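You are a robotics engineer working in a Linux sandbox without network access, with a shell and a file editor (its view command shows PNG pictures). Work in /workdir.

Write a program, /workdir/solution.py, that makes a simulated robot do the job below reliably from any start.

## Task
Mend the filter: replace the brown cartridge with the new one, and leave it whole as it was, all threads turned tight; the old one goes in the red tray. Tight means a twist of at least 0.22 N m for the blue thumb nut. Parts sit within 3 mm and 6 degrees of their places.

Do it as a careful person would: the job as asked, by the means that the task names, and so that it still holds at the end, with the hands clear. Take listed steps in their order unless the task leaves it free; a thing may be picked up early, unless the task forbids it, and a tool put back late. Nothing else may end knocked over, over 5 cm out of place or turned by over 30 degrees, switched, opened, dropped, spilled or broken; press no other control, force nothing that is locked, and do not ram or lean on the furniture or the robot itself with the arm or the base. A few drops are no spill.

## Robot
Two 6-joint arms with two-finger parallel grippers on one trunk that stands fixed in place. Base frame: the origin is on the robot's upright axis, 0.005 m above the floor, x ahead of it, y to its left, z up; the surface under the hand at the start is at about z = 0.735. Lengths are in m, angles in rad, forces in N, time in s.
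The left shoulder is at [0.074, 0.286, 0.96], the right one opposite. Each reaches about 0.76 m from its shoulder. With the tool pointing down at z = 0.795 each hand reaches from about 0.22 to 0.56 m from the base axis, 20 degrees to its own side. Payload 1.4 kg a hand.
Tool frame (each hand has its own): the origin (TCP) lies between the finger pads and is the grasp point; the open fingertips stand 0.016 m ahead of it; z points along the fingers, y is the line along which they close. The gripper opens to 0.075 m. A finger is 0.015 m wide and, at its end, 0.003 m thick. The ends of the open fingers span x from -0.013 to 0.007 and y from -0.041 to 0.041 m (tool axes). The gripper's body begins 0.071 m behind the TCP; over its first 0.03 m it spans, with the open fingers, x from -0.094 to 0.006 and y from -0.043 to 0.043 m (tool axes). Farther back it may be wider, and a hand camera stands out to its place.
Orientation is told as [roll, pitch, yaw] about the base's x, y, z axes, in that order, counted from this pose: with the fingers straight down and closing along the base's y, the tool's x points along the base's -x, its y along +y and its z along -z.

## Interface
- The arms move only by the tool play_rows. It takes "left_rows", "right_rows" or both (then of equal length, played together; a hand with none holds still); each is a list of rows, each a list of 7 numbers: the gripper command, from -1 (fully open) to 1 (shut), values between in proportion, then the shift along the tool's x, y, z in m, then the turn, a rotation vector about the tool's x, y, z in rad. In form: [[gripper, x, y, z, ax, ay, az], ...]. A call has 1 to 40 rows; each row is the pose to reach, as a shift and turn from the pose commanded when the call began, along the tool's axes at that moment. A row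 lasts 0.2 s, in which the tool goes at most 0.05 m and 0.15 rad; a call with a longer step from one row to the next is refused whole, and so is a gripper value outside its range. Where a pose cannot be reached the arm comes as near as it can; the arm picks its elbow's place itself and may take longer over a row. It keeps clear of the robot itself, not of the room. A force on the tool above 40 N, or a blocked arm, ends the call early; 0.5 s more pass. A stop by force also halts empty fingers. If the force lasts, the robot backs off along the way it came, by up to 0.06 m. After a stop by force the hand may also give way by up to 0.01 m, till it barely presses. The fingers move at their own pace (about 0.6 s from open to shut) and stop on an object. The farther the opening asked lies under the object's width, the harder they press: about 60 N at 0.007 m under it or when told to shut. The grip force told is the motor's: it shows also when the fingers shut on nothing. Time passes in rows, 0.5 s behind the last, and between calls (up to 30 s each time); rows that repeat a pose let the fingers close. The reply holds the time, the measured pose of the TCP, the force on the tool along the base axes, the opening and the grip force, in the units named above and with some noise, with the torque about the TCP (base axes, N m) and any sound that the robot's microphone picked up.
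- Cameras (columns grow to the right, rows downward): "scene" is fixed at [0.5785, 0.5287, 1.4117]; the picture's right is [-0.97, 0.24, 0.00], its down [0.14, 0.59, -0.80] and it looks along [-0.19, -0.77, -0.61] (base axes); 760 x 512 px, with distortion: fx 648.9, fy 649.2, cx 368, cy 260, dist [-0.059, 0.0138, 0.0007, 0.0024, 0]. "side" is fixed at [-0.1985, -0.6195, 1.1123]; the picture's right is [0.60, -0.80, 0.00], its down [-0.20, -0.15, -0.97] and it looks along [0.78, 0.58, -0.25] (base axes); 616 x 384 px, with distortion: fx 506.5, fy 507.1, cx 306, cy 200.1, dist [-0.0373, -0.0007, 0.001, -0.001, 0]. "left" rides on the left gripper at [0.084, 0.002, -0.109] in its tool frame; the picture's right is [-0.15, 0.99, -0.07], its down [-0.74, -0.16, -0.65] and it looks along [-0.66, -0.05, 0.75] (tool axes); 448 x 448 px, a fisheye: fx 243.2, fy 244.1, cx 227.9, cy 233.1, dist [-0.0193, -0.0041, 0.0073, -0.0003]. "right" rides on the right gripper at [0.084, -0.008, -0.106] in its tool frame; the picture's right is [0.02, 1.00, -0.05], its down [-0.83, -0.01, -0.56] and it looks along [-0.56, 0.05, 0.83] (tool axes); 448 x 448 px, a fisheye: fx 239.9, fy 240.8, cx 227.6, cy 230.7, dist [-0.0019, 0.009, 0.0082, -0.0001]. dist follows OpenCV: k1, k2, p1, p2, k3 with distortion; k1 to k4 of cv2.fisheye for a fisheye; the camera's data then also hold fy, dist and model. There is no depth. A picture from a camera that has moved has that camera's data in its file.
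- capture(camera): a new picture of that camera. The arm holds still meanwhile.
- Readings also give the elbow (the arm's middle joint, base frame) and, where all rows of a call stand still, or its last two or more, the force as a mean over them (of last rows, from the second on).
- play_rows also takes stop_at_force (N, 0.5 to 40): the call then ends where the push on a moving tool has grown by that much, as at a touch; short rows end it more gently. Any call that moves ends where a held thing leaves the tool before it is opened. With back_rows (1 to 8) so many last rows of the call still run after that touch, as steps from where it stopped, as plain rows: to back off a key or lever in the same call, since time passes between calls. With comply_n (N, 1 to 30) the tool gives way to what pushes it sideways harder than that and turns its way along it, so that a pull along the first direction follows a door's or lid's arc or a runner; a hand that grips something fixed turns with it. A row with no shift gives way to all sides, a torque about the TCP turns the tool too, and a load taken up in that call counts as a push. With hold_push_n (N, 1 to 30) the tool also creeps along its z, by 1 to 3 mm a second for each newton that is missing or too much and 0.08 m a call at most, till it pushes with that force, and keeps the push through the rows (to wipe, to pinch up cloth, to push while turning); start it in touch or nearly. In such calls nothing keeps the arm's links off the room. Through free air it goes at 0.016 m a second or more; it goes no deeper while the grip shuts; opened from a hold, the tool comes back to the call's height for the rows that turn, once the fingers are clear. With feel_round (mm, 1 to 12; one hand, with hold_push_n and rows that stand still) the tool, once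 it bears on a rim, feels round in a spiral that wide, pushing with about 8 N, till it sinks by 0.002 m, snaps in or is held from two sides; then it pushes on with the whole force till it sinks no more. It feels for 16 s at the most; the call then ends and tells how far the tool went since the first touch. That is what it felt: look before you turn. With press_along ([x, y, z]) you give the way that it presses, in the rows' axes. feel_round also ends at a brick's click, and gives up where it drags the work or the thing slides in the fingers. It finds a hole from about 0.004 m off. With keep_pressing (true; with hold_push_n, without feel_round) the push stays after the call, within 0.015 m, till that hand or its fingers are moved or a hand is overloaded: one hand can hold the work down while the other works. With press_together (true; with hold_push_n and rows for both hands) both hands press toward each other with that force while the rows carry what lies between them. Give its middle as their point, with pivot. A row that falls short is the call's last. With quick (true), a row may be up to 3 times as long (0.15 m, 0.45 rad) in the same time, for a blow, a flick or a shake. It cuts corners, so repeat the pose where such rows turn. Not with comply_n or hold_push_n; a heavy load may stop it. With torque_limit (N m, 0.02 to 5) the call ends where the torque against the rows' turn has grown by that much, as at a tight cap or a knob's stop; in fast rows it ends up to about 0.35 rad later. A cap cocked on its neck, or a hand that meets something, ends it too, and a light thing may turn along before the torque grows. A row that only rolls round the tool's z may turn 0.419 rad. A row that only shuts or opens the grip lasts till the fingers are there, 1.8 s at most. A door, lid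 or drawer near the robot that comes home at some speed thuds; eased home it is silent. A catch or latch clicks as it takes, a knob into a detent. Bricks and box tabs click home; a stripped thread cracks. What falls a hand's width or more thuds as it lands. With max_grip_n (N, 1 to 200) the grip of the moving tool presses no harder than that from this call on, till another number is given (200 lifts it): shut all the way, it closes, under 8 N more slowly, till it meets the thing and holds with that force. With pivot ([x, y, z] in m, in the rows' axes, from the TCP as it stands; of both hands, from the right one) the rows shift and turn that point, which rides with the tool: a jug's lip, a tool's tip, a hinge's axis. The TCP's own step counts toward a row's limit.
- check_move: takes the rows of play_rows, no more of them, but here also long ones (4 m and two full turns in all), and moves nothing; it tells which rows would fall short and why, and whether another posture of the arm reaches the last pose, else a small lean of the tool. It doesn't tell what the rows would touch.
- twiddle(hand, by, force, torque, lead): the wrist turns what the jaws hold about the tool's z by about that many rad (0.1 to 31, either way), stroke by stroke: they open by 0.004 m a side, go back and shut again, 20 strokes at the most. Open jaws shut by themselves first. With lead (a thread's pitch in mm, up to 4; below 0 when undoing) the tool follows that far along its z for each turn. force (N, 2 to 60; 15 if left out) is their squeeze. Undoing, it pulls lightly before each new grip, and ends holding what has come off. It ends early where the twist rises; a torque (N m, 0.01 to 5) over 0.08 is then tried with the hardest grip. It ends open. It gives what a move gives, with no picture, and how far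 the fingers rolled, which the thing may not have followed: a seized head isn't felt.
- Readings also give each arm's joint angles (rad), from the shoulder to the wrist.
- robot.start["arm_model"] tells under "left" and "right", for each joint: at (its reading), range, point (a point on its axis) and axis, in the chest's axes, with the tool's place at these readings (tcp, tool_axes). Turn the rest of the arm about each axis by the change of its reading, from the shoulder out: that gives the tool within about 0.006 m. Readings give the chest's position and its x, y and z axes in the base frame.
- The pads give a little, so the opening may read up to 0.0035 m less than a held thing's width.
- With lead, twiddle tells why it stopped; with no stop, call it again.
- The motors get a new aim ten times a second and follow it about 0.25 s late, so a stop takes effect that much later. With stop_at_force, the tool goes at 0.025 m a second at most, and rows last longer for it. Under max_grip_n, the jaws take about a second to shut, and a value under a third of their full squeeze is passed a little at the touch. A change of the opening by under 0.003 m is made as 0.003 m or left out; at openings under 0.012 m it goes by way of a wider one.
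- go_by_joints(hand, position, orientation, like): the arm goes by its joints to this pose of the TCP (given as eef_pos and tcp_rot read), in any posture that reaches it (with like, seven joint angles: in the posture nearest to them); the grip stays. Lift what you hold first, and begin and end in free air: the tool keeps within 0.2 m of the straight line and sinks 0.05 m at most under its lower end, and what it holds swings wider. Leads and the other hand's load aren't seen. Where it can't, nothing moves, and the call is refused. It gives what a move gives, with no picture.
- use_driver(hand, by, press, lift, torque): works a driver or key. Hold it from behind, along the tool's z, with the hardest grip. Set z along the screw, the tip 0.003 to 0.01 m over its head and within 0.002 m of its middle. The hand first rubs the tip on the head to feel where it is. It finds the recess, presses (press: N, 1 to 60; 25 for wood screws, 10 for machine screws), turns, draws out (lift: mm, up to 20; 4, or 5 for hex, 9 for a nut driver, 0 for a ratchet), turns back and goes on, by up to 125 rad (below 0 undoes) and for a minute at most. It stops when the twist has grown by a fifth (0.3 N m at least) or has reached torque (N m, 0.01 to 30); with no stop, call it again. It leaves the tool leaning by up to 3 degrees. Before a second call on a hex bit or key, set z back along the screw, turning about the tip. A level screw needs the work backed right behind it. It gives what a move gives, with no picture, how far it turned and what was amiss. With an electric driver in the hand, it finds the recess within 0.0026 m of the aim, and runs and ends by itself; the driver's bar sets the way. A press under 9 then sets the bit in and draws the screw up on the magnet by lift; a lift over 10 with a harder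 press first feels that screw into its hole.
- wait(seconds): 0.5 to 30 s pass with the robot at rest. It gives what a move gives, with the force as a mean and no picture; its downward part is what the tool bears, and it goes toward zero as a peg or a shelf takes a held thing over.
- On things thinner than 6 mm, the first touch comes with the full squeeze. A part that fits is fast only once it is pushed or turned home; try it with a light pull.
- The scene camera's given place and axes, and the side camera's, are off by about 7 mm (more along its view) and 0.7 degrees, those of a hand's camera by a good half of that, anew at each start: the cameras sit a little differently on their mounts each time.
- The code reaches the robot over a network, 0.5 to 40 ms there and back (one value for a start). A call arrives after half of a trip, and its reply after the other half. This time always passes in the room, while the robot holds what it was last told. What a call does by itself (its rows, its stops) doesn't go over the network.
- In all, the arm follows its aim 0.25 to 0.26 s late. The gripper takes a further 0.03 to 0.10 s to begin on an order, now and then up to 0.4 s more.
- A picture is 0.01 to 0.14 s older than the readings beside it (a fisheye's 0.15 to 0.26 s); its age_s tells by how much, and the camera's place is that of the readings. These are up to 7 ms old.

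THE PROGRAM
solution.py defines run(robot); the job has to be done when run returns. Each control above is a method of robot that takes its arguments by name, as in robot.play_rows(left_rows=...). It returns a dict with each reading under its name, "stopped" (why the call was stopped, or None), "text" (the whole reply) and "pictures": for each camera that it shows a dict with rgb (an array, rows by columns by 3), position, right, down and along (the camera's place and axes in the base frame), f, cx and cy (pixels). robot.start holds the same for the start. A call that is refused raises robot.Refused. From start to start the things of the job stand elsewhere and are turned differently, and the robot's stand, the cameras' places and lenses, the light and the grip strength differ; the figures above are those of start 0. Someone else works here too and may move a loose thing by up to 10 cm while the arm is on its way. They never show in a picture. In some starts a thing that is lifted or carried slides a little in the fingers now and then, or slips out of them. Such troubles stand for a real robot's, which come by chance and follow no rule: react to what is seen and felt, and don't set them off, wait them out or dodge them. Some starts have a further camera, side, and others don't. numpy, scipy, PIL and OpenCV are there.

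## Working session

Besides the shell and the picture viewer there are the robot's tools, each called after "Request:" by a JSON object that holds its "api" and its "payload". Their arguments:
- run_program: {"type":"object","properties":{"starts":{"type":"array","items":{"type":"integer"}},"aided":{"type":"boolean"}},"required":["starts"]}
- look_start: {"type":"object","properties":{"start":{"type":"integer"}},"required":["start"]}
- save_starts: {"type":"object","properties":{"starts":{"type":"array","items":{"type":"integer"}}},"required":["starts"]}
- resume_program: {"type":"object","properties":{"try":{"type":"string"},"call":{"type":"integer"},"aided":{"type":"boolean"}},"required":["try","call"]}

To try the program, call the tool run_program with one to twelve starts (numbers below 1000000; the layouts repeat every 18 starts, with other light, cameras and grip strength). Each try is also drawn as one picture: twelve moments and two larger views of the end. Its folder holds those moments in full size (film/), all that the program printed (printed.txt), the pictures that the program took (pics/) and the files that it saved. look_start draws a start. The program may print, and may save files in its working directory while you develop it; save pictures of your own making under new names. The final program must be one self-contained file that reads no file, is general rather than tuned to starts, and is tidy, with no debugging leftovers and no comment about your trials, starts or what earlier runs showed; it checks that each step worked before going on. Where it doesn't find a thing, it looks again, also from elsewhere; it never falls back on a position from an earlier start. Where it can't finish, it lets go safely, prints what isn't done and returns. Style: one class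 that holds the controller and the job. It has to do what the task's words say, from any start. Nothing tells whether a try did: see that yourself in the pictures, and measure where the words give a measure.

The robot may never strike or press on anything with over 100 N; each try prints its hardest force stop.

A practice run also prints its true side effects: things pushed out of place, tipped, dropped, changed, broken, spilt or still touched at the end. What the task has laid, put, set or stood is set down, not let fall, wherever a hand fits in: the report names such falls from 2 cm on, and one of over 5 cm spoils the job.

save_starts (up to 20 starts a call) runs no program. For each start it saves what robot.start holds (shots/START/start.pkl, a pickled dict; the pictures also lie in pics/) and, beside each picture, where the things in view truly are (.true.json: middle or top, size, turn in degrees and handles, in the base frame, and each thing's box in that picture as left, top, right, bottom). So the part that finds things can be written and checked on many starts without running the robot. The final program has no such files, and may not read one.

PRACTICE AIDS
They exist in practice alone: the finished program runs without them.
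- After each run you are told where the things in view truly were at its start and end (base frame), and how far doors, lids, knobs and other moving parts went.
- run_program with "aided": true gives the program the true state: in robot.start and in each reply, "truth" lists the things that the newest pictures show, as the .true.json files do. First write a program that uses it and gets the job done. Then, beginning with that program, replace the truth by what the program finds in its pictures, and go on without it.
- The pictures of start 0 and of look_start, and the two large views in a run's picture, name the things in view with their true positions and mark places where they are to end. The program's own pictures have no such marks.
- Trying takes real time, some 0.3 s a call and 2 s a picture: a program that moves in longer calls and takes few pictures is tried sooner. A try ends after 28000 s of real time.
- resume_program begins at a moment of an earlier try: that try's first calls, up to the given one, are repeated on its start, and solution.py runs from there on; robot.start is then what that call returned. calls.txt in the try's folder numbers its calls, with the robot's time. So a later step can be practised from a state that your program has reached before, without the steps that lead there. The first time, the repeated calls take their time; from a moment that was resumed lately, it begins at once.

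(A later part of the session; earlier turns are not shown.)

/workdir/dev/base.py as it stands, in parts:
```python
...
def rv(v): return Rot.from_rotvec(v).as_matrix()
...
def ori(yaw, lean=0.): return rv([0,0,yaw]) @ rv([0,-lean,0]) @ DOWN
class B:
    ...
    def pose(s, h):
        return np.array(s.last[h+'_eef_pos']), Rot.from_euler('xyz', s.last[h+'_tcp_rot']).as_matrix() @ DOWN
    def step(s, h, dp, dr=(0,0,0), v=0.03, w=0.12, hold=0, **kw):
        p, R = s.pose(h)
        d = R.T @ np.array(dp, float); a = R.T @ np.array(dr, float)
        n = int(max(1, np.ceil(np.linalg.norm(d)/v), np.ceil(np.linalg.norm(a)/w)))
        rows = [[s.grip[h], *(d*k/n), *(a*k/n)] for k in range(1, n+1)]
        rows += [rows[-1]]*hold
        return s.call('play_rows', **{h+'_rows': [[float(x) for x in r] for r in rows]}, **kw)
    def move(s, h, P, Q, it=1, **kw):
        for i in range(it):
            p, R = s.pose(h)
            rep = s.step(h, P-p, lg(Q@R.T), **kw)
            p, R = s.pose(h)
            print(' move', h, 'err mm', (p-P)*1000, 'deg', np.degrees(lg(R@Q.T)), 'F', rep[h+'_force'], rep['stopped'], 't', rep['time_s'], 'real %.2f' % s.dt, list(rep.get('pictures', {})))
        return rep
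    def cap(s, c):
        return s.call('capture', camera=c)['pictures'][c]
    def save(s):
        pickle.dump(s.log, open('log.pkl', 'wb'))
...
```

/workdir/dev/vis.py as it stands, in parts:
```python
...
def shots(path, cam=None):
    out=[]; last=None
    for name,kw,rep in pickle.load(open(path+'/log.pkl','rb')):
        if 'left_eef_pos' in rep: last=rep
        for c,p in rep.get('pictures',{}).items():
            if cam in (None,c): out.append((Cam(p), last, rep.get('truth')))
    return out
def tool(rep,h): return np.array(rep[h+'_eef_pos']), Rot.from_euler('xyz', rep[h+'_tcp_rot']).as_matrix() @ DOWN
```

```bash
cd /workdir && cat > dev/kin.py <<'EOF'
FOOT = {'left': np.array([0.06,0.3,0.96]), 'right': np.array([0.06,-0.3,0.96])}
def ik(h, p, R):
    W = p + R@[-0.044,0,-0.1663] - FOOT[h]
    az = np.arctan2(W[1], W[0]); A = rv([0,0,-az])@R; z = A[:,2]
    pitch = np.arctan2(z[0], z[2]) % (2*np.pi); side = np.arcsin(z[1])
    r = np.hypot(W[0],W[1]) - 0.02 - 0.074*np.sin(pitch); hh = W[2] - 0.074*np.cos(pitch)
    d = np.hypot(r,hh); a,b = 0.264,0.2522
    el = np.arccos(np.clip((d*d-a*a-b*b)/(2*a*b),-1,1))
    sh = np.arctan2(r,hh) - np.arctan2(b*np.sin(el), a+b*np.cos(el))
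    roll = np.arctan2(-A[1,0], A[1,1])
    q = np.array([az, sh, el+0.2402, pitch-sh-el-0.2402, side, roll])
    margin = min(el-0.3, 1.536-abs(q[3]), 2.06-abs(roll), 3.05-q[2])
    if el==0: margin -= d-a-b
    return q, margin
EOF
cat > dev/a3.py <<'EOF'
from vis import *
import json,glob
exec(open('dev/kin.py').read())
for c,rep,_ in shots('runs/003_start1','left')[:9]:
    print(ik('left',*tool(rep,'left'))[0], rep['left_joint angles'])
def leans(h,p,dy=0):
    az=np.arctan2(*(p-FOOT[h])[1::-1])
    L=[l for l in range(0,95,5) if ik(h,p,ori(az+dy,np.radians(l)))[1]>0.08]
    return (L[0],L[-1]) if L else None
for s in range(18):
    T={}
    for f in glob.glob(f'shots/{s}/pics/*.true.json')+glob.glob(f'shots/{s+18}/pics/*.true.json'):
        for t in json.load(open(f))['things']: T[t['name']]=t
    z=T['white filter base']['foot_top_z'][0]
    P=lambda n,hh:np.array([*T[n]['centre'][:2],z+hh])
    h=min(FOOT,key=lambda h:np.linalg.norm(P('blue thumb nut',0)-FOOT[h])); o='left' if h=='right' else 'right'
    p=P('blue thumb nut',0.16)
    az=np.degrees(np.arctan2(*(p-FOOT[h])[1::-1]))
    print(s,h,'d %.3f'%np.linalg.norm((p-FOOT[h])[:2]),'spout rel %d'%(T['white filter base']['yaw']+47-az),'nut',leans(h,p),leans(h,p,1.05),leans(h,p,1.57),'flask',leans(h,P('blue thumb nut',0.275)),'new',leans(h,P('new cartridge',0.07)),leans(o,P('new cartridge',0.07)),'tray',leans(h,P('red tray',0.08)),leans(o,P('red tray',0.08)), T.get('leaflet',{}).get('size'))
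EOF
python3 dev/a3.py
cat dev/base.py dev/kin.py > solution.py; cat >> solution.py <<'EOF'
def run(robot):
    b = B(robot)
    try:
        n = np.array(b.truth['blue thumb nut']['centre']); T = b.truth['white filter base']['foot_top_z'][0]
        c = np.array(b.truth['new cartridge']['centre'])
        h = min(FOOT, key=lambda h: np.linalg.norm(n-FOOT[h])); o = 'left' if h=='right' else 'right'
        sg = 1 if o=='left' else -1
        b.move(o, np.array([0.27, 0.42*sg, 1.0]), ori(0.5*sg, 0.1))
        az = np.arctan2(*(n-FOOT[h])[1::-1])
        rng = np.random.default_rng(int(n[0]*1e4))
        b.move(h, b.pose(h)[0], ori(az,0.2))
        for g in (1,0,-1):
            b.grip[h]=g; b.step(h,(0,0,0)); b.cap(h)
        k = 0
        while k < 26:
            low = k >= 20
            p = n + rng.uniform(-1,1,3)*([0.03,0.03,0] if k<10 else [0.15,0.2,0] if not low else [0.25,0.35,0]); p[2] = T + rng.uniform(0.215,0.28)
            a = np.arctan2(*(p-FOOT[h])[1::-1])
            Q = ori(a+rng.uniform(-1.2,1.2), rng.uniform(0,0.7))
            if ik(h,p,Q)[1] < 0.1 or p[0]>0.57: continue
            pl = np.array([*p[:2],T+0.08])
            if low:
                mid = pl + Q@[-0.03,0,-0.06]; cam = pl + Q@[0.084,0,-0.11]
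                if min(np.linalg.norm((x-n)[:2]) for x in (mid,cam))<0.21 or min(np.linalg.norm((x-c)[:2]) for x in (mid,cam))<0.1 or cam[0]<0.21 or p[0]>0.5 or ik(h,pl,Q)[1]<0.1: continue
                v = n-[0,0,0.08]-cam
                if (v/np.linalg.norm(v))@(Q@[-0.6,0,0.8])<0.6: continue
            b.move(h,p,Q)
            if low: b.move(h,pl,Q)
            b.cap(h)
            if low: b.move(h,p,Q)
            if k%6==0: b.cap('scene')
            k += 1
    finally:
        b.save()
EOF
```

```text
[-0.024  -0.0989  1.7736  1.465   0.007   0.013 ] [0.024, -0.099, 0.0, 1.773, 1.466, 1.578, 0.012]
[-0.2403  0.3553  1.4272  1.3591 -0.002  -0.0037] [0.241, 0.354, 0.0, 1.429, 1.358, 1.569, -0.003]
[-0.2403  0.3524  1.5738  1.2134 -0.     -0.0007] [0.241, 0.353, 0.0, 1.574, 1.213, 1.571, 0.0]
[-0.1541  0.3085  1.6274  1.2085  0.0002  0.714 ] [0.154, 0.307, 0.0, 1.628, 1.208, 1.571, 0.716]
[-0.0991  0.2062  1.7544  1.1799 -0.0043  1.3641] [0.099, 0.206, 0.0, 1.756, 1.18, 1.567, 1.363]
[-0.331   0.3103  1.6262  1.2066  0.0013 -0.716 ] [0.332, 0.309, 0.0, 1.627, 1.206, 1.573, -0.717]
[-0.3789  0.2077  1.7535  1.1785  0.0004 -1.3611] [0.379, 0.208, 0.0, 1.752, 1.178, 1.571, -1.361]
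[-0.2386 -0.0154  2.0076  0.7463  0.0018  0.0043] [0.239, -0.016, 0.0, 2.009, 0.745, 1.573, 0.003]
[-0.243  -0.3307  2.4296  0.2427  0.0048 -0.0021] [0.243, -0.33, 0.0, 2.429, 0.243, 1.574, -0.003]
0 right d 0.487 spout rel -103 nut (10, 85) (10, 90) (0, 15) flask (25, 90) new (40, 90) (45, 90) tray (0, 65) (40, 90) None
1 left d 0.318 spout rel -16 nut (0, 70) (0, 85) (0, 45) flask (5, 90) new (0, 65) (75, 90) tray (45, 90) (0, 75) None
2 left d 0.380 spout rel -9 nut (0, 80) (0, 85) (0, 50) flask (10, 90) new (0, 75) None tray (5, 80) (45, 90) None
3 left d 0.466 spout rel -85 nut (5, 85) (0, 90) (0, 35) flask (20, 90) new (0, 75) None tray (35, 90) (10, 80) None
4 left d 0.405 spout rel 76 nut (0, 80) (0, 90) (0, 50) flask (15, 90) new (10, 80) None tray (35, 90) (5, 80) [0.42, 0.193, 0.265]
5 left d 0.497 spout rel -5 nut (15, 85) (15, 90) None flask (25, 90) new (15, 80) None tray (15, 80) (25, 90) None
6 left d 0.391 spout rel -28 nut (0, 80) (0, 90) (0, 50) flask (10, 90) new (10, 80) None tray (30, 90) (0, 75) None
7 left d 0.457 spout rel -73 nut (5, 85) (0, 90) (0, 40) flask (20, 90) new (0, 65) None tray (25, 90) (10, 80) None
8 left d 0.375 spout rel -91 nut (0, 80) (0, 90) (0, 50) flask (10, 90) new (40, 90) None tray (20, 85) (15, 85) None
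9 left d 0.432 spout rel -46 nut (0, 85) (0, 90) (0, 45) flask (15, 90) new (15, 85) (70, 90) tray (75, 90) (10, 80) None
10 left d 0.374 spout rel -27 nut (0, 80) (0, 85) (0, 50) flask (10, 90) new (0, 75) None tray (35, 90) (0, 75) None
11 left d 0.467 spout rel -96 nut (5, 85) (5, 90) (0, 30) flask (20, 90) new (0, 55) (30, 90) tray (35, 90) (20, 85) None
12 left d 0.404 spout rel -78 nut (0, 80) (0, 90) (0, 50) flask (10, 90) new (15, 80) (50, 90) tray (40, 90) (0, 70) None
13 left d 0.423 spout rel 35 nut (0, 80) (0, 90) (0, 50) flask (15, 90) new (0, 75) None tray (45, 90) (0, 75) None
14 right d 0.473 spout rel -91 nut (10, 85) (5, 90) (0, 35) flask (20, 90) new (35, 90) (65, 90) tray (0, 65) None None
15 left d 0.385 spout rel -28 nut (0, 80) (0, 85) (0, 50) flask (10, 90) new (20, 85) None tray (60, 90) (20, 85) None
16 left d 0.402 spout rel -11 nut (0, 80) (0, 90) (0, 50) flask (15, 90) new (0, 70) None tray (50, 90) (10, 80) None
17 left d 0.398 spout rel -103 nut (0, 80) (0, 90) (0, 50) flask (10, 90) new (5, 75) None tray (0, 70) (40, 90) None
```

Request:
{"api": "run_program", "payload": {"starts": [0,2,4,5,7,11], "aided": true}}

```text
start 0: the program ran to its end; ended at 81 s after 77 calls; force stops 0; side effects: none; picture: runs/008_start0/film.png
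truly, at the start (base frame, m): white filter base middle [0.466, -0.036, 0.813], turned -116.0 degrees; new cartridge middle [0.63, -0.037, 0.778], turned 57.0 degrees; orange pressure plate middle [0.459, -0.021, 0.854], turned -116.0 degrees; clear flask middle [0.459, -0.021, 0.815], turned -116.0 degrees; black sealing washer middle [0.459, -0.021, 0.874], turned -116.0 degrees; blue thumb nut middle [0.459, -0.021, 0.893], turned -18.0 degrees; brown cartridge middle [0.459, -0.021, 0.804], turned -116.0 degrees; scrap top [0.389, -0.24, 0.739], turned 79.0 degrees; binder clip middle [0.255, -0.085, 0.744], turned -87.0 degrees; red tray middle [0.389, -0.24, 0.749], turned 79.0 degrees
truly, at the end (base frame, m): white filter base middle [0.466, -0.036, 0.813], turned -116.0 degrees; new cartridge middle [0.63, -0.037, 0.778], turned 57.0 degrees; orange pressure plate middle [0.459, -0.021, 0.854], turned -116.0 degrees; clear flask middle [0.459, -0.021, 0.815], turned -116.0 degrees; black sealing washer middle [0.459, -0.021, 0.874], turned -116.0 degrees; blue thumb nut middle [0.459, -0.021, 0.893], turned -18.0 degrees; brown cartridge middle [0.459, -0.021, 0.804], turned -116.0 degrees; scrap top [0.389, -0.24, 0.739], turned 79.0 degrees; red tray middle [0.389, -0.24, 0.749], turned 79.0 degrees; binder clip middle [0.255, -0.085, 0.744], turned -87.0 degrees; leaflet middle [0.739, -0.349, 0.868], turned -120.0 degrees
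rr mm [-1.1023  2.8556 -2.6311] deg [0.4414 0.2644 1.1697] F [-0.5, -0.7, 0.3] None t 44.9 real 2.26 []
 move right err mm [ 4.7648 -2.5492  2.0678] deg [ 0.0432  0.3353 -0.4337] F [-3.5, -4.7, -3.2] None t 46.8 real 1.25 []
 move right err mm [-0.1369 -0.0044 -7.147 ] deg [-0.6871  0.5876 -0.4767] F [-3.8, -1.5, -2.3] None t 48.5 real 1.09 []
 move right err mm [0.3961 4.2889 5.2603] deg [ 1.0427 -1.101  -0.111 ] F [-2.9, -0.2, -1.8] None t 50.5 real 1.23 []
 move right err mm [ 0.5961 -1.5111  2.7   ] deg [-0.2222 -0.3585  0.0633] F [0.3, 0.0, 1.1] None t 52.2 real 1.02 []
 move right err mm [ -1.7039  -1.8111 -11.8397] deg [-0.2894  1.4363  0.1676] F [-2.7, -0.4, -1.7] None t 53.9 real 1.08 []
 move right err mm [ 2.9862 -0.1922  6.2158] deg [-0.1833 -0.1964  0.2533] F [1.6, 0.0, 1.9] None t 56.0 real 1.28 []
 move right err mm [-0.1138  0.2078  2.3   ] deg [ 0.191  -0.6506 -0.051 ] F [0.0, -0.2, 1.4] None t 57.9 real 1.21 []
 move right err mm [ 0.0862  1.1078 -7.8842] deg [ 0.0869  0.7237 -0.0621] F [-1.5, 1.3, -1.7] None t 59.6 real 1.05 []
 move right err mm [-0.2238 -0.6634  3.7494] deg [ 0.134  -0.6838 -0.4488] F [-1.8, -0.8, -1.7] None t 62.5 real 1.78 []
 move right err mm [2.7762 2.4366 3.9   ] deg [ 0.0823 -0.4335  0.085 ] F [0.4, 0.2, 1.9] None t 64.4 real 1.16 []
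 move right err mm [-0.5238 -2.0634 -7.6506] deg [-0.6338  1.1647  0.0661] F [-1.5, -0.1, -1.8] None t 66.1 real 0.97 []
 move right err mm [-2.4533  1.7063  4.8901] deg [-0.2988 -0.4988  0.7736] F [-4.2, -0.2, -1.5] None t 68.0 real 1.14 []
 move right err mm [5.2467 0.9063 5.1   ] deg [ 0.3614 -0.5251 -0.1004] F [-0.9, 0.3, 1.5] None t 69.8 real 1.06 []
 move right err mm [ -1.4533   1.0063 -12.1099] deg [-0.0825  1.2541 -0.1367] F [0.4, -0.6, -2.6] None t 71.3 real 0.93 []
 move right err mm [3.0266 0.2667 5.5161] deg [ 0.714  -0.7299 -0.736 ] F [2.5, -0.2, -0.2] None t 72.8 real 0.92 []
 move right err mm [ 0.0266 -1.9333  4.8   ] deg [ 0.1144 -0.5173 -0.0947] F [-0.7, 0.3, 1.2] None t 74.5 real 1.16 []
 move right err mm [ -3.1734   0.3667 -10.0839] deg [-0.4581  1.1777  0.7152] F [-2.3, 0.4, -2.2] None t 76.2 real 1.05 []
 move right err mm [-0.4647  1.7132  7.3267] deg [ 0.2171 -1.0701  0.2107] F [-2.3, 0.4, -0.8] None t 77.7 real 0.99 []
 move right err mm [ 2.0353 -0.8868  5.    ] deg [ 0.2126 -0.4867 -0.1147] F [-1.5, -0.3, 1.2] None t 79.6 real 1.18 []
 move right err mm [ 0.5353 -0.3868 -7.7733] deg [-0.3995  1.4362 -0.3787] F [-1.1, -0.2, -1.9] None t 81.5 real 1.21 []

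start 2: the program ran to its end; ended at 85 s after 77 calls; force stops 0; side effects: none; picture: runs/008_start2/film.png
truly, at the start (base frame, m): white filter base middle [0.452, 0.362, 0.808], turned -47.0 degrees; new cartridge middle [0.424, 0.575, 0.773], turned -60.0 degrees; orange pressure plate middle [0.435, 0.362, 0.849], turned -47.0 degrees; clear flask middle [0.435, 0.362, 0.81], turned -47.0 degrees; black sealing washer middle [0.435, 0.362, 0.869], turned -47.0 degrees; blue thumb nut middle [0.435, 0.362, 0.887], turned -47.0 degrees; brown cartridge middle [0.435, 0.362, 0.799], turned -47.0 degrees; scrap top [0.525, 0.159, 0.734], turned 41.0 degrees; binder clip middle [0.216, 0.202, 0.746], turned 158.0 degrees; red tray middle [0.525, 0.159, 0.744], turned 41.0 degrees
truly, at the end (base frame, m): white filter base middle [0.452, 0.362, 0.808], turned -47.0 degrees; new cartridge middle [0.424, 0.575, 0.773], turned -60.0 degrees; orange pressure plate middle [0.435, 0.362, 0.849], turned -47.0 degrees; clear flask middle [0.435, 0.362, 0.81], turned -47.0 degrees; black sealing washer middle [0.435, 0.362, 0.869], turned -47.0 degrees; blue thumb nut middle [0.435, 0.362, 0.887], turned -47.0 degrees; brown cartridge middle [0.435, 0.362, 0.799], turned -47.0 degrees; scrap top [0.525, 0.159, 0.734], turned 41.0 degrees; binder clip middle [0.216, 0.202, 0.746], turned 158.0 degrees; red tray middle [0.525, 0.159, 0.744], turned 41.0 degrees
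 46.3 real 2.73 []
 move left err mm [1.5283 0.1787 3.4509] deg [-0.5203 -0.6738 -0.6381] F [-0.1, 0.1, 0.5] None t 50.6 real 2.39 []
 move left err mm [ 0.7449 -1.1712 -1.257 ] deg [ 0.4572 -0.4896  0.2512] F [-0.4, -0.4, 0.1] None t 52.5 real 1.13 []
 move left err mm [ 4.1862  1.9952 -0.0344] deg [-0.0399  0.7373 -0.2391] F [2.5, 0.0, 0.8] None t 54.9 real 1.55 []
 move left err mm [-3.8743 -1.8127  4.3796] deg [-0.5947  0.2904  0.1108] F [1.7, -0.4, 0.1] None t 56.5 real 0.90 []
 move left err mm [ 1.5257  0.6873 -0.2   ] deg [-0.1352 -0.3284  0.1672] F [-0.4, -0.3, 1.6] None t 58.2 real 0.99 []
 move left err mm [-1.5743  0.8873 -7.2204] deg [ 0.6345  0.8312 -0.1426] F [-0.2, 0.0, -0.7] None t 59.9 real 1.09 []
 move left err mm [0.4329 2.9955 8.1696] deg [ 0.0895 -1.1829 -0.1802] F [-3.0, 3.0, -2.9] None t 61.3 real 0.89 []
 move left err mm [ 0.8329 -6.0045  2.1   ] deg [-0.4304  0.0892  0.1107] F [0.5, 0.1, 1.0] None t 63.2 real 1.12 []
 move left err mm [ -1.7671   0.7955 -11.7304] deg [0.4941 1.1448 0.2209] F [-0.4, 0.7, -1.4] None t 64.9 real 0.96 []
 move left err mm [-2.2534  0.7469 10.789 ] deg [-0.0813 -0.7127 -0.0273] F [-0.3, 0.0, -0.4] None t 66.2 real 0.74 []
 move left err mm [ 5.7466 -2.7531  5.9   ] deg [-0.152  -0.807   0.0378] F [-0.1, -0.1, 0.3] None t 67.9 real 1.07 []
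 move left err mm [ -1.4534   0.9469 -15.611 ] deg [ 0.6628  1.4855 -0.1096] F [-0.5, -0.3, -1.5] None t 69.5 real 0.96 []
 move left err mm [ 1.9661 -0.1406  6.9637] deg [-0.694  -0.6538  0.3178] F [3.4, -1.2, 1.4] None t 71.2 real 1.28 []
 move left err mm [ 1.0661 -1.4406  2.7   ] deg [-0.506  -0.8193 -0.0482] F [0.2, 0.9, 0.5] None t 73.1 real 1.14 []
 move left err mm [-3.2339 -0.3406 -7.5363] deg [ 0.6126  1.4345 -0.2594] F [-0.9, 0.9, -2.0] None t 74.8 real 1.03 []
 move left err mm [ 1.3606 -0.1956  5.4308] deg [-0.4684 -0.7624 -0.6628] F [-5.2, 2.8, -1.1] None t 77.1 real 1.73 []
 move left err mm [1.0606 0.6044 6.9   ] deg [-0.2676 -0.4238 -0.0095] F [0.5, -1.3, 1.6] None t 78.6 real 0.90 []
 move left err mm [  0.3606  -0.9956 -13.2692] deg [0.4487 1.1821 0.3978] F [0.2, 0.3, -0.4] None t 80.1 real 0.87 []
 move left err mm [1.413  1.5198 3.2696] deg [ 0.3962 -0.292   0.7672] F [3.6, -1.5, 1.1] None t 81.6 real 0.93 []
 move left err mm [ 2.113  -2.9802  6.7   ] deg [-0.4733 -1.1178 -0.2396] F [0.5, -0.1, 1.4] None t 83.1 real 1.02 []
 move left err mm [ -1.587    1.3198 -11.1304] deg [ 0.9141  1.4351 -0.3167] F [0.0, -0.2, -1.2] None t 84.7 real 0.95 []

start 4: the program ran to its end; ended at 85 s after 77 calls; force stops 0; side effects: none; picture: runs/008_start4/film.png
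truly, at the start (base frame, m): white filter base middle [0.461, 0.221, 0.817], turned 16.0 degrees; new cartridge middle [0.535, 0.464, 0.782], turned -100.0 degrees; orange pressure plate middle [0.454, 0.206, 0.858], turned 16.0 degrees; clear flask middle [0.454, 0.206, 0.819], turned 16.0 degrees; black sealing washer middle [0.454, 0.206, 0.878], turned 16.0 degrees; blue thumb nut middle [0.454, 0.206, 0.897], turned 154.0 degrees; brown cartridge middle [0.454, 0.206, 0.808], turned 16.0 degrees; scrap top [0.514, -0.124, 0.743], turned -83.0 degrees; red tray middle [0.514, -0.124, 0.753], turned -83.0 degrees; binder clip middle [0.169, 0.195, 0.748], turned -60.0 degrees; leaflet middle [0.71, 0.196, 0.872], turned -84.0 degrees
truly, at the end (base frame, m): white filter base middle [0.461, 0.221, 0.817], turned 16.0 degrees; new cartridge middle [0.535, 0.464, 0.782], turned -100.0 degrees; orange pressure plate middle [0.454, 0.206, 0.858], turned 16.0 degrees; clear flask middle [0.454, 0.206, 0.819], turned 16.0 degrees; black sealing washer middle [0.454, 0.206, 0.878], turned 16.0 degrees; blue thumb nut middle [0.454, 0.206, 0.897], turned 154.0 degrees; brown cartridge middle [0.454, 0.206, 0.808], turned 16.0 degrees; scrap top [0.514, -0.124, 0.743], turned -83.0 degrees; red tray middle [0.514, -0.124, 0.753], turned -83.0 degrees; leaflet middle [0.71, 0.196, 0.872], turned -84.0 degrees
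5.4 real 1.82 []
 move left err mm [-0.3047 -0.0236  0.9831] deg [-0.1667 -0.0029  0.5389] F [-4.0, 1.7, -1.1] None t 46.8 real 0.94 []
 move left err mm [-0.2088  4.8116 -2.7925] deg [ 0.5115 -0.4023  0.2995] F [-1.8, 1.6, -0.1] None t 50.0 real 1.96 []
 move left err mm [ 3.8361 -4.4348 -3.433 ] deg [ 0.2072  0.4698 -1.0988] F [1.8, -1.5, 0.7] None t 52.0 real 1.16 []
 move left err mm [-2.0527  3.5577  1.5757] deg [-0.0826  0.3333  0.2641] F [1.3, 0.7, 1.1] None t 53.8 real 1.08 []
 move left err mm [ 2.0473 -0.0423  6.1   ] deg [ 0.1299 -0.7901  0.1264] F [-0.6, 1.4, 1.0] None t 55.6 real 1.09 []
 move left err mm [ -0.9527  -1.5423 -11.3243] deg [-0.5233  1.0412  0.2043] F [0.4, -0.2, 0.0] None t 57.4 real 1.15 []
 move left err mm [ 1.798  -6.0072  6.7712] deg [ 0.3923 -1.0576 -0.9023] F [-2.3, -2.4, -1.7] None t 58.7 real 0.82 []
 move left err mm [-0.502   4.1928  3.    ] deg [ 0.1177 -0.4277  0.2801] F [1.2, 0.5, 0.1] None t 60.7 real 1.31 []
 move left err mm [-2.002  -1.3072 -8.1288] deg [-0.8073  1.6762  0.1661] F [-1.5, -0.1, -1.8] None t 62.5 real 1.08 []
 move left err mm [1.9824 2.4987 1.839 ] deg [ 0.1851 -0.4648  0.6624] F [1.9, 1.4, -0.1] None t 63.4 real 0.63 []
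 move left err mm [3.6824 2.4987 7.    ] deg [ 0.4636 -1.0693 -0.0831] F [-0.1, 0.2, 0.6] None t 65.4 real 1.22 []
 move left err mm [ -0.4176  -2.9013 -11.861 ] deg [-0.3835  1.3166 -0.3059] F [-1.2, -1.5, -2.6] None t 67.3 real 1.17 []
 move left err mm [ 0.2631  2.082  13.7488] deg [ 0.9301 -0.6471  0.0588] F [1.2, 1.3, 0.5] None t 69.0 real 1.30 []
 move left err mm [ 3.7631  1.782  -1.4   ] deg [ 0.1812 -0.5345  0.1062] F [1.4, 0.6, 1.4] None t 70.8 real 1.20 []
 move left err mm [-3.5369 -0.218  -8.8512] deg [-0.7674  1.4192  0.0183] F [-0.1, -0.6, -1.2] None t 72.5 real 1.09 []
 move left err mm [1.4974 1.1003 2.7781] deg [ 0.2398 -0.7939  0.1777] F [2.5, 1.2, 1.6] None t 73.9 real 1.18 []
 move left err mm [ 0.6974 -1.8997  3.    ] deg [ 0.084  -0.5959 -0.258 ] F [-0.2, 0.4, 1.2] None t 75.8 real 1.15 []
 move left err mm [ 0.9974 -2.2997 -7.9219] deg [-1.0556  1.1191 -0.2374] F [0.9, -0.8, -1.7] None t 77.6 real 1.02 []
 move left err mm [-0.1494  6.1928 -0.0145] deg [ 0.2062 -0.3824 -0.2649] F [-2.5, 1.7, -2.1] None t 81.0 real 2.14 []
 move left err mm [ 0.9506 -3.6072  6.    ] deg [-0.1367 -0.6883  0.0776] F [0.6, -0.6, 1.4] None t 83.0 real 1.17 []
 move left err mm [  0.4506   0.0928 -12.3145] deg [1.5928 1.0776 0.1121] F [-0.8, 1.5, -2.2] None t 84.8 real 1.15 []

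start 5: the program ran to its end; ended at 83 s after 77 calls; force stops 0; side effects: none; picture: runs/008_start5/film.png
truly, at the start (base frame, m): white filter base middle [0.571, 0.256, 0.815], turned -57.0 degrees; new cartridge middle [0.526, 0.53, 0.78], turned 145.0 degrees; orange pressure plate middle [0.555, 0.258, 0.856], turned -57.0 degrees; clear flask middle [0.555, 0.258, 0.817], turned -57.0 degrees; black sealing washer middle [0.555, 0.258, 0.876], turned -57.0 degrees; blue thumb nut middle [0.555, 0.258, 0.896], turned -116.0 degrees; brown cartridge middle [0.555, 0.258, 0.806], turned -57.0 degrees; scrap top [0.518, 0.052, 0.741], turned 75.0 degrees; binder clip middle [0.262, 0.211, 0.746], turned -93.0 degrees; red tray middle [0.518, 0.052, 0.751], turned 75.0 degrees
truly, at the end (base frame, m): white filter base middle [0.571, 0.256, 0.815], turned -57.0 degrees; new cartridge middle [0.526, 0.53, 0.78], turned 145.0 degrees; orange pressure plate middle [0.555, 0.258, 0.856], turned -57.0 degrees; clear flask middle [0.555, 0.258, 0.817], turned -57.0 degrees; black sealing washer middle [0.555, 0.258, 0.876], turned -57.0 degrees; blue thumb nut middle [0.555, 0.258, 0.896], turned -116.0 degrees; brown cartridge middle [0.555, 0.258, 0.806], turned -57.0 degrees; scrap top [0.518, 0.052, 0.741], turned 75.0 degrees; red tray middle [0.518, 0.052, 0.751], turned 75.0 degrees; binder clip middle [0.262, 0.211, 0.746], turned -93.0 degrees
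 None t 40.0 real 1.85 []
 move left err mm [ 4.9592  2.9498 -6.7974] deg [0.475  0.7025 1.203 ] F [3.0, -1.0, 1.4] None t 42.9 real 1.89 []
 move left err mm [ 1.8515 -3.6002  3.3742] deg [-0.5897 -0.779  -1.0643] F [-4.2, -0.6, -1.2] None t 45.6 real 1.71 []
 move left err mm [0.4846 2.4804 0.3755] deg [-0.3212  0.0339  0.0818] F [-3.9, 1.6, -1.8] None t 48.0 real 1.43 []
 move left err mm [-1.018  -2.6326  1.1704] deg [0.8258 0.4908 0.5664] F [-2.1, -2.6, -0.8] None t 51.1 real 1.90 []
 move left err mm [3.082  0.9674 5.2   ] deg [ 0.2628 -0.3156 -0.3806] F [-0.4, -0.2, 1.2] None t 52.6 real 1.40 []
 move left err mm [ -2.818   -0.1326 -10.1296] deg [-0.7018  1.1206  0.1186] F [0.1, -0.6, -0.8] None t 54.1 real 1.04 []
 move left err mm [-1.1699  1.8818  3.3307] deg [-0.0159 -0.6045 -0.146 ] F [-1.0, 1.7, -1.2] None t 57.0 real 1.79 []
 move left err mm [ 5.0301 -1.9182  4.1   ] deg [-0.3713 -1.0539  0.1222] F [-1.1, 0.6, 1.1] None t 58.8 real 1.40 []
 move left err mm [-1.7699  1.8818 -6.9693] deg [0.9368 1.3851 0.0749] F [-0.2, 0.8, -2.2] None t 60.5 real 1.08 []
 move left err mm [ 1.0403 -3.5841  3.8313] deg [-0.2657 -0.8514  0.1623] F [-0.3, -0.5, -1.0] None t 62.8 real 1.33 []
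 move left err mm [2.9403 0.7159 4.5   ] deg [-0.1746 -0.3604 -0.1789] F [0.7, 0.3, 0.9] None t 64.5 real 1.32 []
 move left err mm [ -0.8597  -1.9841 -10.0687] deg [-0.6402  0.8281 -0.2893] F [0.7, 0.2, -1.3] None t 66.2 real 1.05 []
 move left err mm [0.2498 4.2108 1.9618] deg [ 0.5064 -0.0262 -0.2653] F [-0.5, 0.4, 0.5] None t 68.8 real 1.47 []
 move left err mm [ 3.4498 -2.3892  2.2   ] deg [ 0.0372 -0.7633  0.2903] F [0.2, 0.1, 1.3] None t 70.3 real 1.22 []
 move left err mm [-2.0502  0.8108 -6.8382] deg [0.2873 0.8792 0.1735] F [-1.6, -0.1, -1.8] None t 71.8 real 1.00 []
 move left err mm [1.5329 2.9112 7.6526] deg [-0.5531 -0.2941 -0.2021] F [-3.4, 4.2, -2.6] None t 74.1 real 1.47 []
 move left err mm [ 1.9329 -3.5888  3.5   ] deg [-0.345  -0.217   0.1511] F [0.8, -1.1, 1.1] None t 75.8 real 1.32 []
 move left err mm [ -1.2671   2.0112 -15.8474] deg [1.4886 0.9935 0.1651] F [-0.5, 1.2, -1.6] None t 77.6 real 1.00 []
 move left err mm [ 0.2097 -3.5982  5.5806] deg [-0.5576 -1.1071 -0.1157] F [3.3, -2.4, 2.7] None t 79.1 real 1.03 []
 move left err mm [ 0.5097 -0.3982  8.6   ] deg [-0.3513 -0.3951  0.237 ] F [0.0, -0.8, 1.0] None t 80.8 real 1.15 []
 move left err mm [ -0.7903   2.0018 -13.1194] deg [ 0.6735  1.1503 -0.3136] F [-1.1, 1.0, -2.2] None t 82.5 real 1.03 []

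start 7: the program ran to its end; ended at 93 s after 77 calls; force stops 0; side effects: none; picture: runs/008_start7/film.png
truly, at the start (base frame, m): white filter base middle [0.522, 0.332, 0.808], turned -115.0 degrees; new cartridge middle [0.349, 0.531, 0.773], turned 56.0 degrees; orange pressure plate middle [0.515, 0.347, 0.849], turned -115.0 degrees; clear flask middle [0.515, 0.347, 0.81], turned -115.0 degrees; black sealing washer middle [0.515, 0.347, 0.869], turned -115.0 degrees; blue thumb nut middle [0.515, 0.347, 0.887], turned -115.0 degrees; brown cartridge middle [0.515, 0.347, 0.799], turned -115.0 degrees; scrap top [0.506, -0.071, 0.734], turned -76.0 degrees; red tray middle [0.506, -0.071, 0.744], turned -76.0 degrees; binder clip middle [0.163, 0.195, 0.739], turned -15.0 degrees
truly, at the end (base frame, m): white filter base middle [0.522, 0.332, 0.808], turned -115.0 degrees; new cartridge middle [0.349, 0.531, 0.773], turned 56.0 degrees; orange pressure plate middle [0.515, 0.347, 0.849], turned -115.0 degrees; clear flask middle [0.515, 0.347, 0.81], turned -115.0 degrees; black sealing washer middle [0.515, 0.347, 0.869], turned -115.0 degrees; blue thumb nut middle [0.515, 0.347, 0.887], turned -115.0 degrees; brown cartridge middle [0.515, 0.347, 0.799], turned -115.0 degrees; scrap top [0.506, -0.071, 0.734], turned -76.0 degrees
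] None t 45.2 real 1.86 []
 move left err mm [ 2.0819  1.6331 -2.4005] deg [-0.1054  0.6129  0.2924] F [0.9, 0.8, -0.4] None t 47.2 real 1.34 []
 move left err mm [-2.287  -0.7508  0.4062] deg [-0.248  -0.3408 -0.7032] F [-1.1, 0.4, 0.7] None t 51.8 real 2.68 []
 move left err mm [ 1.0404  1.7276 -1.1337] deg [ 0.146  -0.1052  1.0594] F [-1.9, 0.2, -1.6] None t 55.2 real 2.02 []
 move left err mm [ 2.4941 -1.524   1.9493] deg [-0.3585  0.1602 -0.9167] F [2.2, -0.4, 1.0] None t 56.8 real 0.98 []
 move left err mm [-1.0059  0.676   2.3   ] deg [ 0.058  -0.4118 -0.1058] F [-0.2, -0.8, 0.9] None t 58.5 real 1.08 []
 move left err mm [-1.5059  0.476  -8.6507] deg [0.4365 1.3898 0.2372] F [0.7, -1.2, -1.3] None t 60.1 real 0.99 []
 move left err mm [-0.4244  0.5411  3.5429] deg [ 0.2456 -1.0228 -0.3314] F [-0.4, -0.1, -1.0] None t 61.9 real 1.13 []
 move left err mm [ 1.6756 -1.2589  4.6   ] deg [-0.3884 -0.7622  0.1548] F [-0.8, -0.8, 1.8] None t 63.8 real 1.20 []
 move left err mm [ 0.6756 -1.0589 -6.7571] deg [0.1062 1.3356 0.179 ] F [-1.3, -0.5, -1.2] None t 65.8 real 1.23 []
 move left err mm [-0.1518 -1.4667  4.5976] deg [ 0.3727 -0.4383  0.4597] F [-3.6, -4.4, -2.6] None t 69.3 real 1.98 []
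 move left err mm [1.9482 2.2333 5.8   ] deg [ 0.2923 -0.3145 -0.0076] F [0.0, 0.3, 0.7] None t 71.3 real 1.61 []
 move left err mm [ -1.3518  -1.2667 -10.8024] deg [-1.1095  0.6588 -0.4218] F [-2.3, -3.6, -1.8] None t 73.1 real 1.19 []
 move left err mm [-1.3924  1.8332 -0.5031] deg [-0.0095  0.009   0.0221] F [-1.6, 1.3, -1.5] None t 76.6 real 2.34 []
 move left err mm [ 4.6076 -0.8668  4.    ] deg [-0.1324 -0.5385 -0.0005] F [-1.4, 0.6, 1.9] None t 78.3 real 1.38 []
 move left err mm [-2.0924 -0.0668 -6.1031] deg [ 0.5034  0.7909 -0.1393] F [-0.3, 1.7, -0.8] None t 80.3 real 1.21 []
 move left err mm [-0.329   0.0806  2.4713] deg [-0.0126 -0.6767  0.1465] F [-3.1, -0.5, -3.0] None t 82.7 real 1.34 []
 move left err mm [3.371  0.0806 4.4   ] deg [-0.0119 -0.6767  0.2611] F [0.2, 0.1, 1.5] None t 84.6 real 1.42 []
 move left err mm [-0.829   1.2806 -7.8287] deg [0.4923 1.1527 0.0211] F [-0.9, 0.7, -2.1] None t 86.6 real 1.12 []
 move left err mm [ 4.3077 -2.5618  7.2815] deg [-0.9578 -1.3541 -0.606 ] F [0.9, 0.6, 0.6] None t 89.4 real 1.71 []
 move left err mm [-2.8923  2.3382  0.2   ] deg [0.2118 0.9229 0.3976] F [1.0, 0.1, 2.1] None t 91.1 real 1.15 []
 move left err mm [-3.9923 -0.0618 -7.3185] deg [0.2131 0.8116 0.1042] F [0.7, 0.4, -1.9] None t 92.7 real 0.91 []

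start 11: the program ran to its end; ended at 83 s after 77 calls; force stops 0; side effects: none; picture: runs/008_start11/film.png
truly, at the start (base frame, m): white filter base middle [0.509, 0.174, 0.823], turned -157.0 degrees; new cartridge middle [0.348, 0.213, 0.788], turned -118.0 degrees; orange pressure plate middle [0.514, 0.19, 0.864], turned -157.0 degrees; clear flask middle [0.514, 0.19, 0.825], turned -157.0 degrees; black sealing washer middle [0.514, 0.19, 0.884], turned -157.0 degrees; blue thumb nut middle [0.514, 0.19, 0.904], turned 94.0 degrees; brown cartridge middle [0.514, 0.19, 0.814], turned -157.0 degrees; scrap top [0.553, -0.051, 0.749], turned -88.0 degrees; binder clip middle [0.275, 0.283, 0.754], turned -79.0 degrees; red tray middle [0.553, -0.051, 0.759], turned -88.0 degrees
truly, at the end (base frame, m): white filter base middle [0.509, 0.174, 0.823], turned -157.0 degrees; new cartridge middle [0.348, 0.213, 0.788], turned -118.0 degrees; orange pressure plate middle [0.514, 0.19, 0.864], turned -157.0 degrees; clear flask middle [0.514, 0.19, 0.825], turned -157.0 degrees; black sealing washer middle [0.514, 0.19, 0.884], turned -157.0 degrees; blue thumb nut middle [0.514, 0.19, 0.904], turned 94.0 degrees; brown cartridge middle [0.514, 0.19, 0.814], turned -157.0 degrees; scrap top [0.553, -0.051, 0.749], turned -88.0 degrees; binder clip middle [0.275, 0.283, 0.754], turned -79.0 degrees
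al 2.07 []
 move left err mm [ 1.7438 -3.8477  0.0332] deg [ 0.0646 -0.5433 -0.4624] F [-3.4, -1.1, -1.3] None t 43.3 real 0.94 []
 move left err mm [-2.6377  3.153  -3.9184] deg [ 0.218   1.1992 -0.5821] F [1.8, 0.4, 0.1] None t 45.1 real 1.09 []
 move left err mm [3.2    0.017  8.8515] deg [-0.7213 -0.8807  0.0682] F [-3.3, 4.0, -1.9] None t 47.3 real 1.38 []
 move left err mm [-0.7914 -2.3538 -1.9494] deg [0.559  0.3231 0.5755] F [1.0, -0.6, 0.0] None t 50.4 real 1.83 []
 move left err mm [ 3.3086 -0.0538  5.1   ] deg [ 0.2894 -0.7293 -0.1887] F [0.0, -0.7, 0.2] None t 52.1 real 1.28 []
 move left err mm [-1.8914  1.1462 -7.8494] deg [-0.4755  0.9501  0.1226] F [-1.0, 0.2, -0.5] None t 53.9 real 1.03 []
 move left err mm [-3.1897 -0.2925  5.9931] deg [ 0.0358 -0.2787  0.3042] F [-2.4, -1.8, -0.9] None t 55.4 real 0.98 []
 move left err mm [6.0103 2.1075 5.1   ] deg [ 0.2102 -0.6191 -0.194 ] F [0.0, 0.4, 0.1] None t 56.9 real 1.24 []
 move left err mm [ -2.4897   0.1075 -10.7069] deg [-0.2977  0.9257 -0.0058] F [-2.6, -1.1, -2.1] None t 58.5 real 0.90 []
 move left err mm [ 0.1539 -2.9726  8.3903] deg [ 0.2056 -0.7501 -0.3783] F [-4.6, -2.6, -2.3] None t 59.6 real 0.74 []
 move left err mm [ 3.7539 -0.2726  2.7   ] deg [ 0.1496 -0.649  -0.0312] F [1.2, 1.0, 0.9] None t 61.3 real 1.10 []
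 move left err mm [-1.2461 -0.8726 -6.3097] deg [-0.4916  0.778   0.0488] F [-4.1, -2.4, -1.4] None t 63.2 real 1.13 []
 move left err mm [ 3.6742  3.8381 -1.322 ] deg [ 0.3667  0.4248 -0.0165] F [3.5, 2.8, 1.6] None t 64.9 real 1.16 []
 move left err mm [ 0.2742 -0.3619  5.8   ] deg [ 0.7165 -0.6384 -0.1033] F [-0.2, 0.4, 0.1] None t 66.6 real 1.07 []
 move left err mm [ -1.4258  -0.4619 -10.422 ] deg [-1.1439  1.0083  0.0811] F [-0.9, 0.1, -1.4] None t 68.4 real 1.17 []
 move left err mm [-0.3956  3.4316  7.0537] deg [-0.4351 -0.7229 -0.3287] F [-3.5, 3.3, -2.3] None t 72.5 real 2.62 []
 move left err mm [ 2.6044 -1.5684  4.5   ] deg [ 0.066  -0.4789  0.2702] F [-0.1, -0.8, 0.4] None t 74.2 real 1.41 []
 move left err mm [  0.5044   1.5316 -12.4463] deg [1.2989 0.7917 0.1995] F [-0.6, 0.8, -2.5] None t 76.0 real 1.11 []
 move left err mm [-1.5238 -2.5009 -0.9014] deg [-0.1771 -0.2209  0.0443] F [-1.7, -2.0, -1.6] None t 79.5 real 2.16 []
 move left err mm [3.3762 1.1991 4.9   ] deg [ 0.0488 -0.5321 -0.035 ] F [-0.1, -0.1, 1.8] None t 81.1 real 0.89 []
 move left err mm [-1.0238 -1.3009 -9.6014] deg [-0.7478  0.9142  0.0298] F [-0.6, -1.7, -1.9] None t 82.6 real 0.96 []
```

```bash
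ls /workdir/runs; df -h /workdir | tail -1
```

```text
003_start1
004_start1
005_start1
006_start1
007_start1
008_start0
008_start11
008_start2
008_start4
008_start5
008_start7
/dev/vda        252G  2.0G   80G   3% /
```

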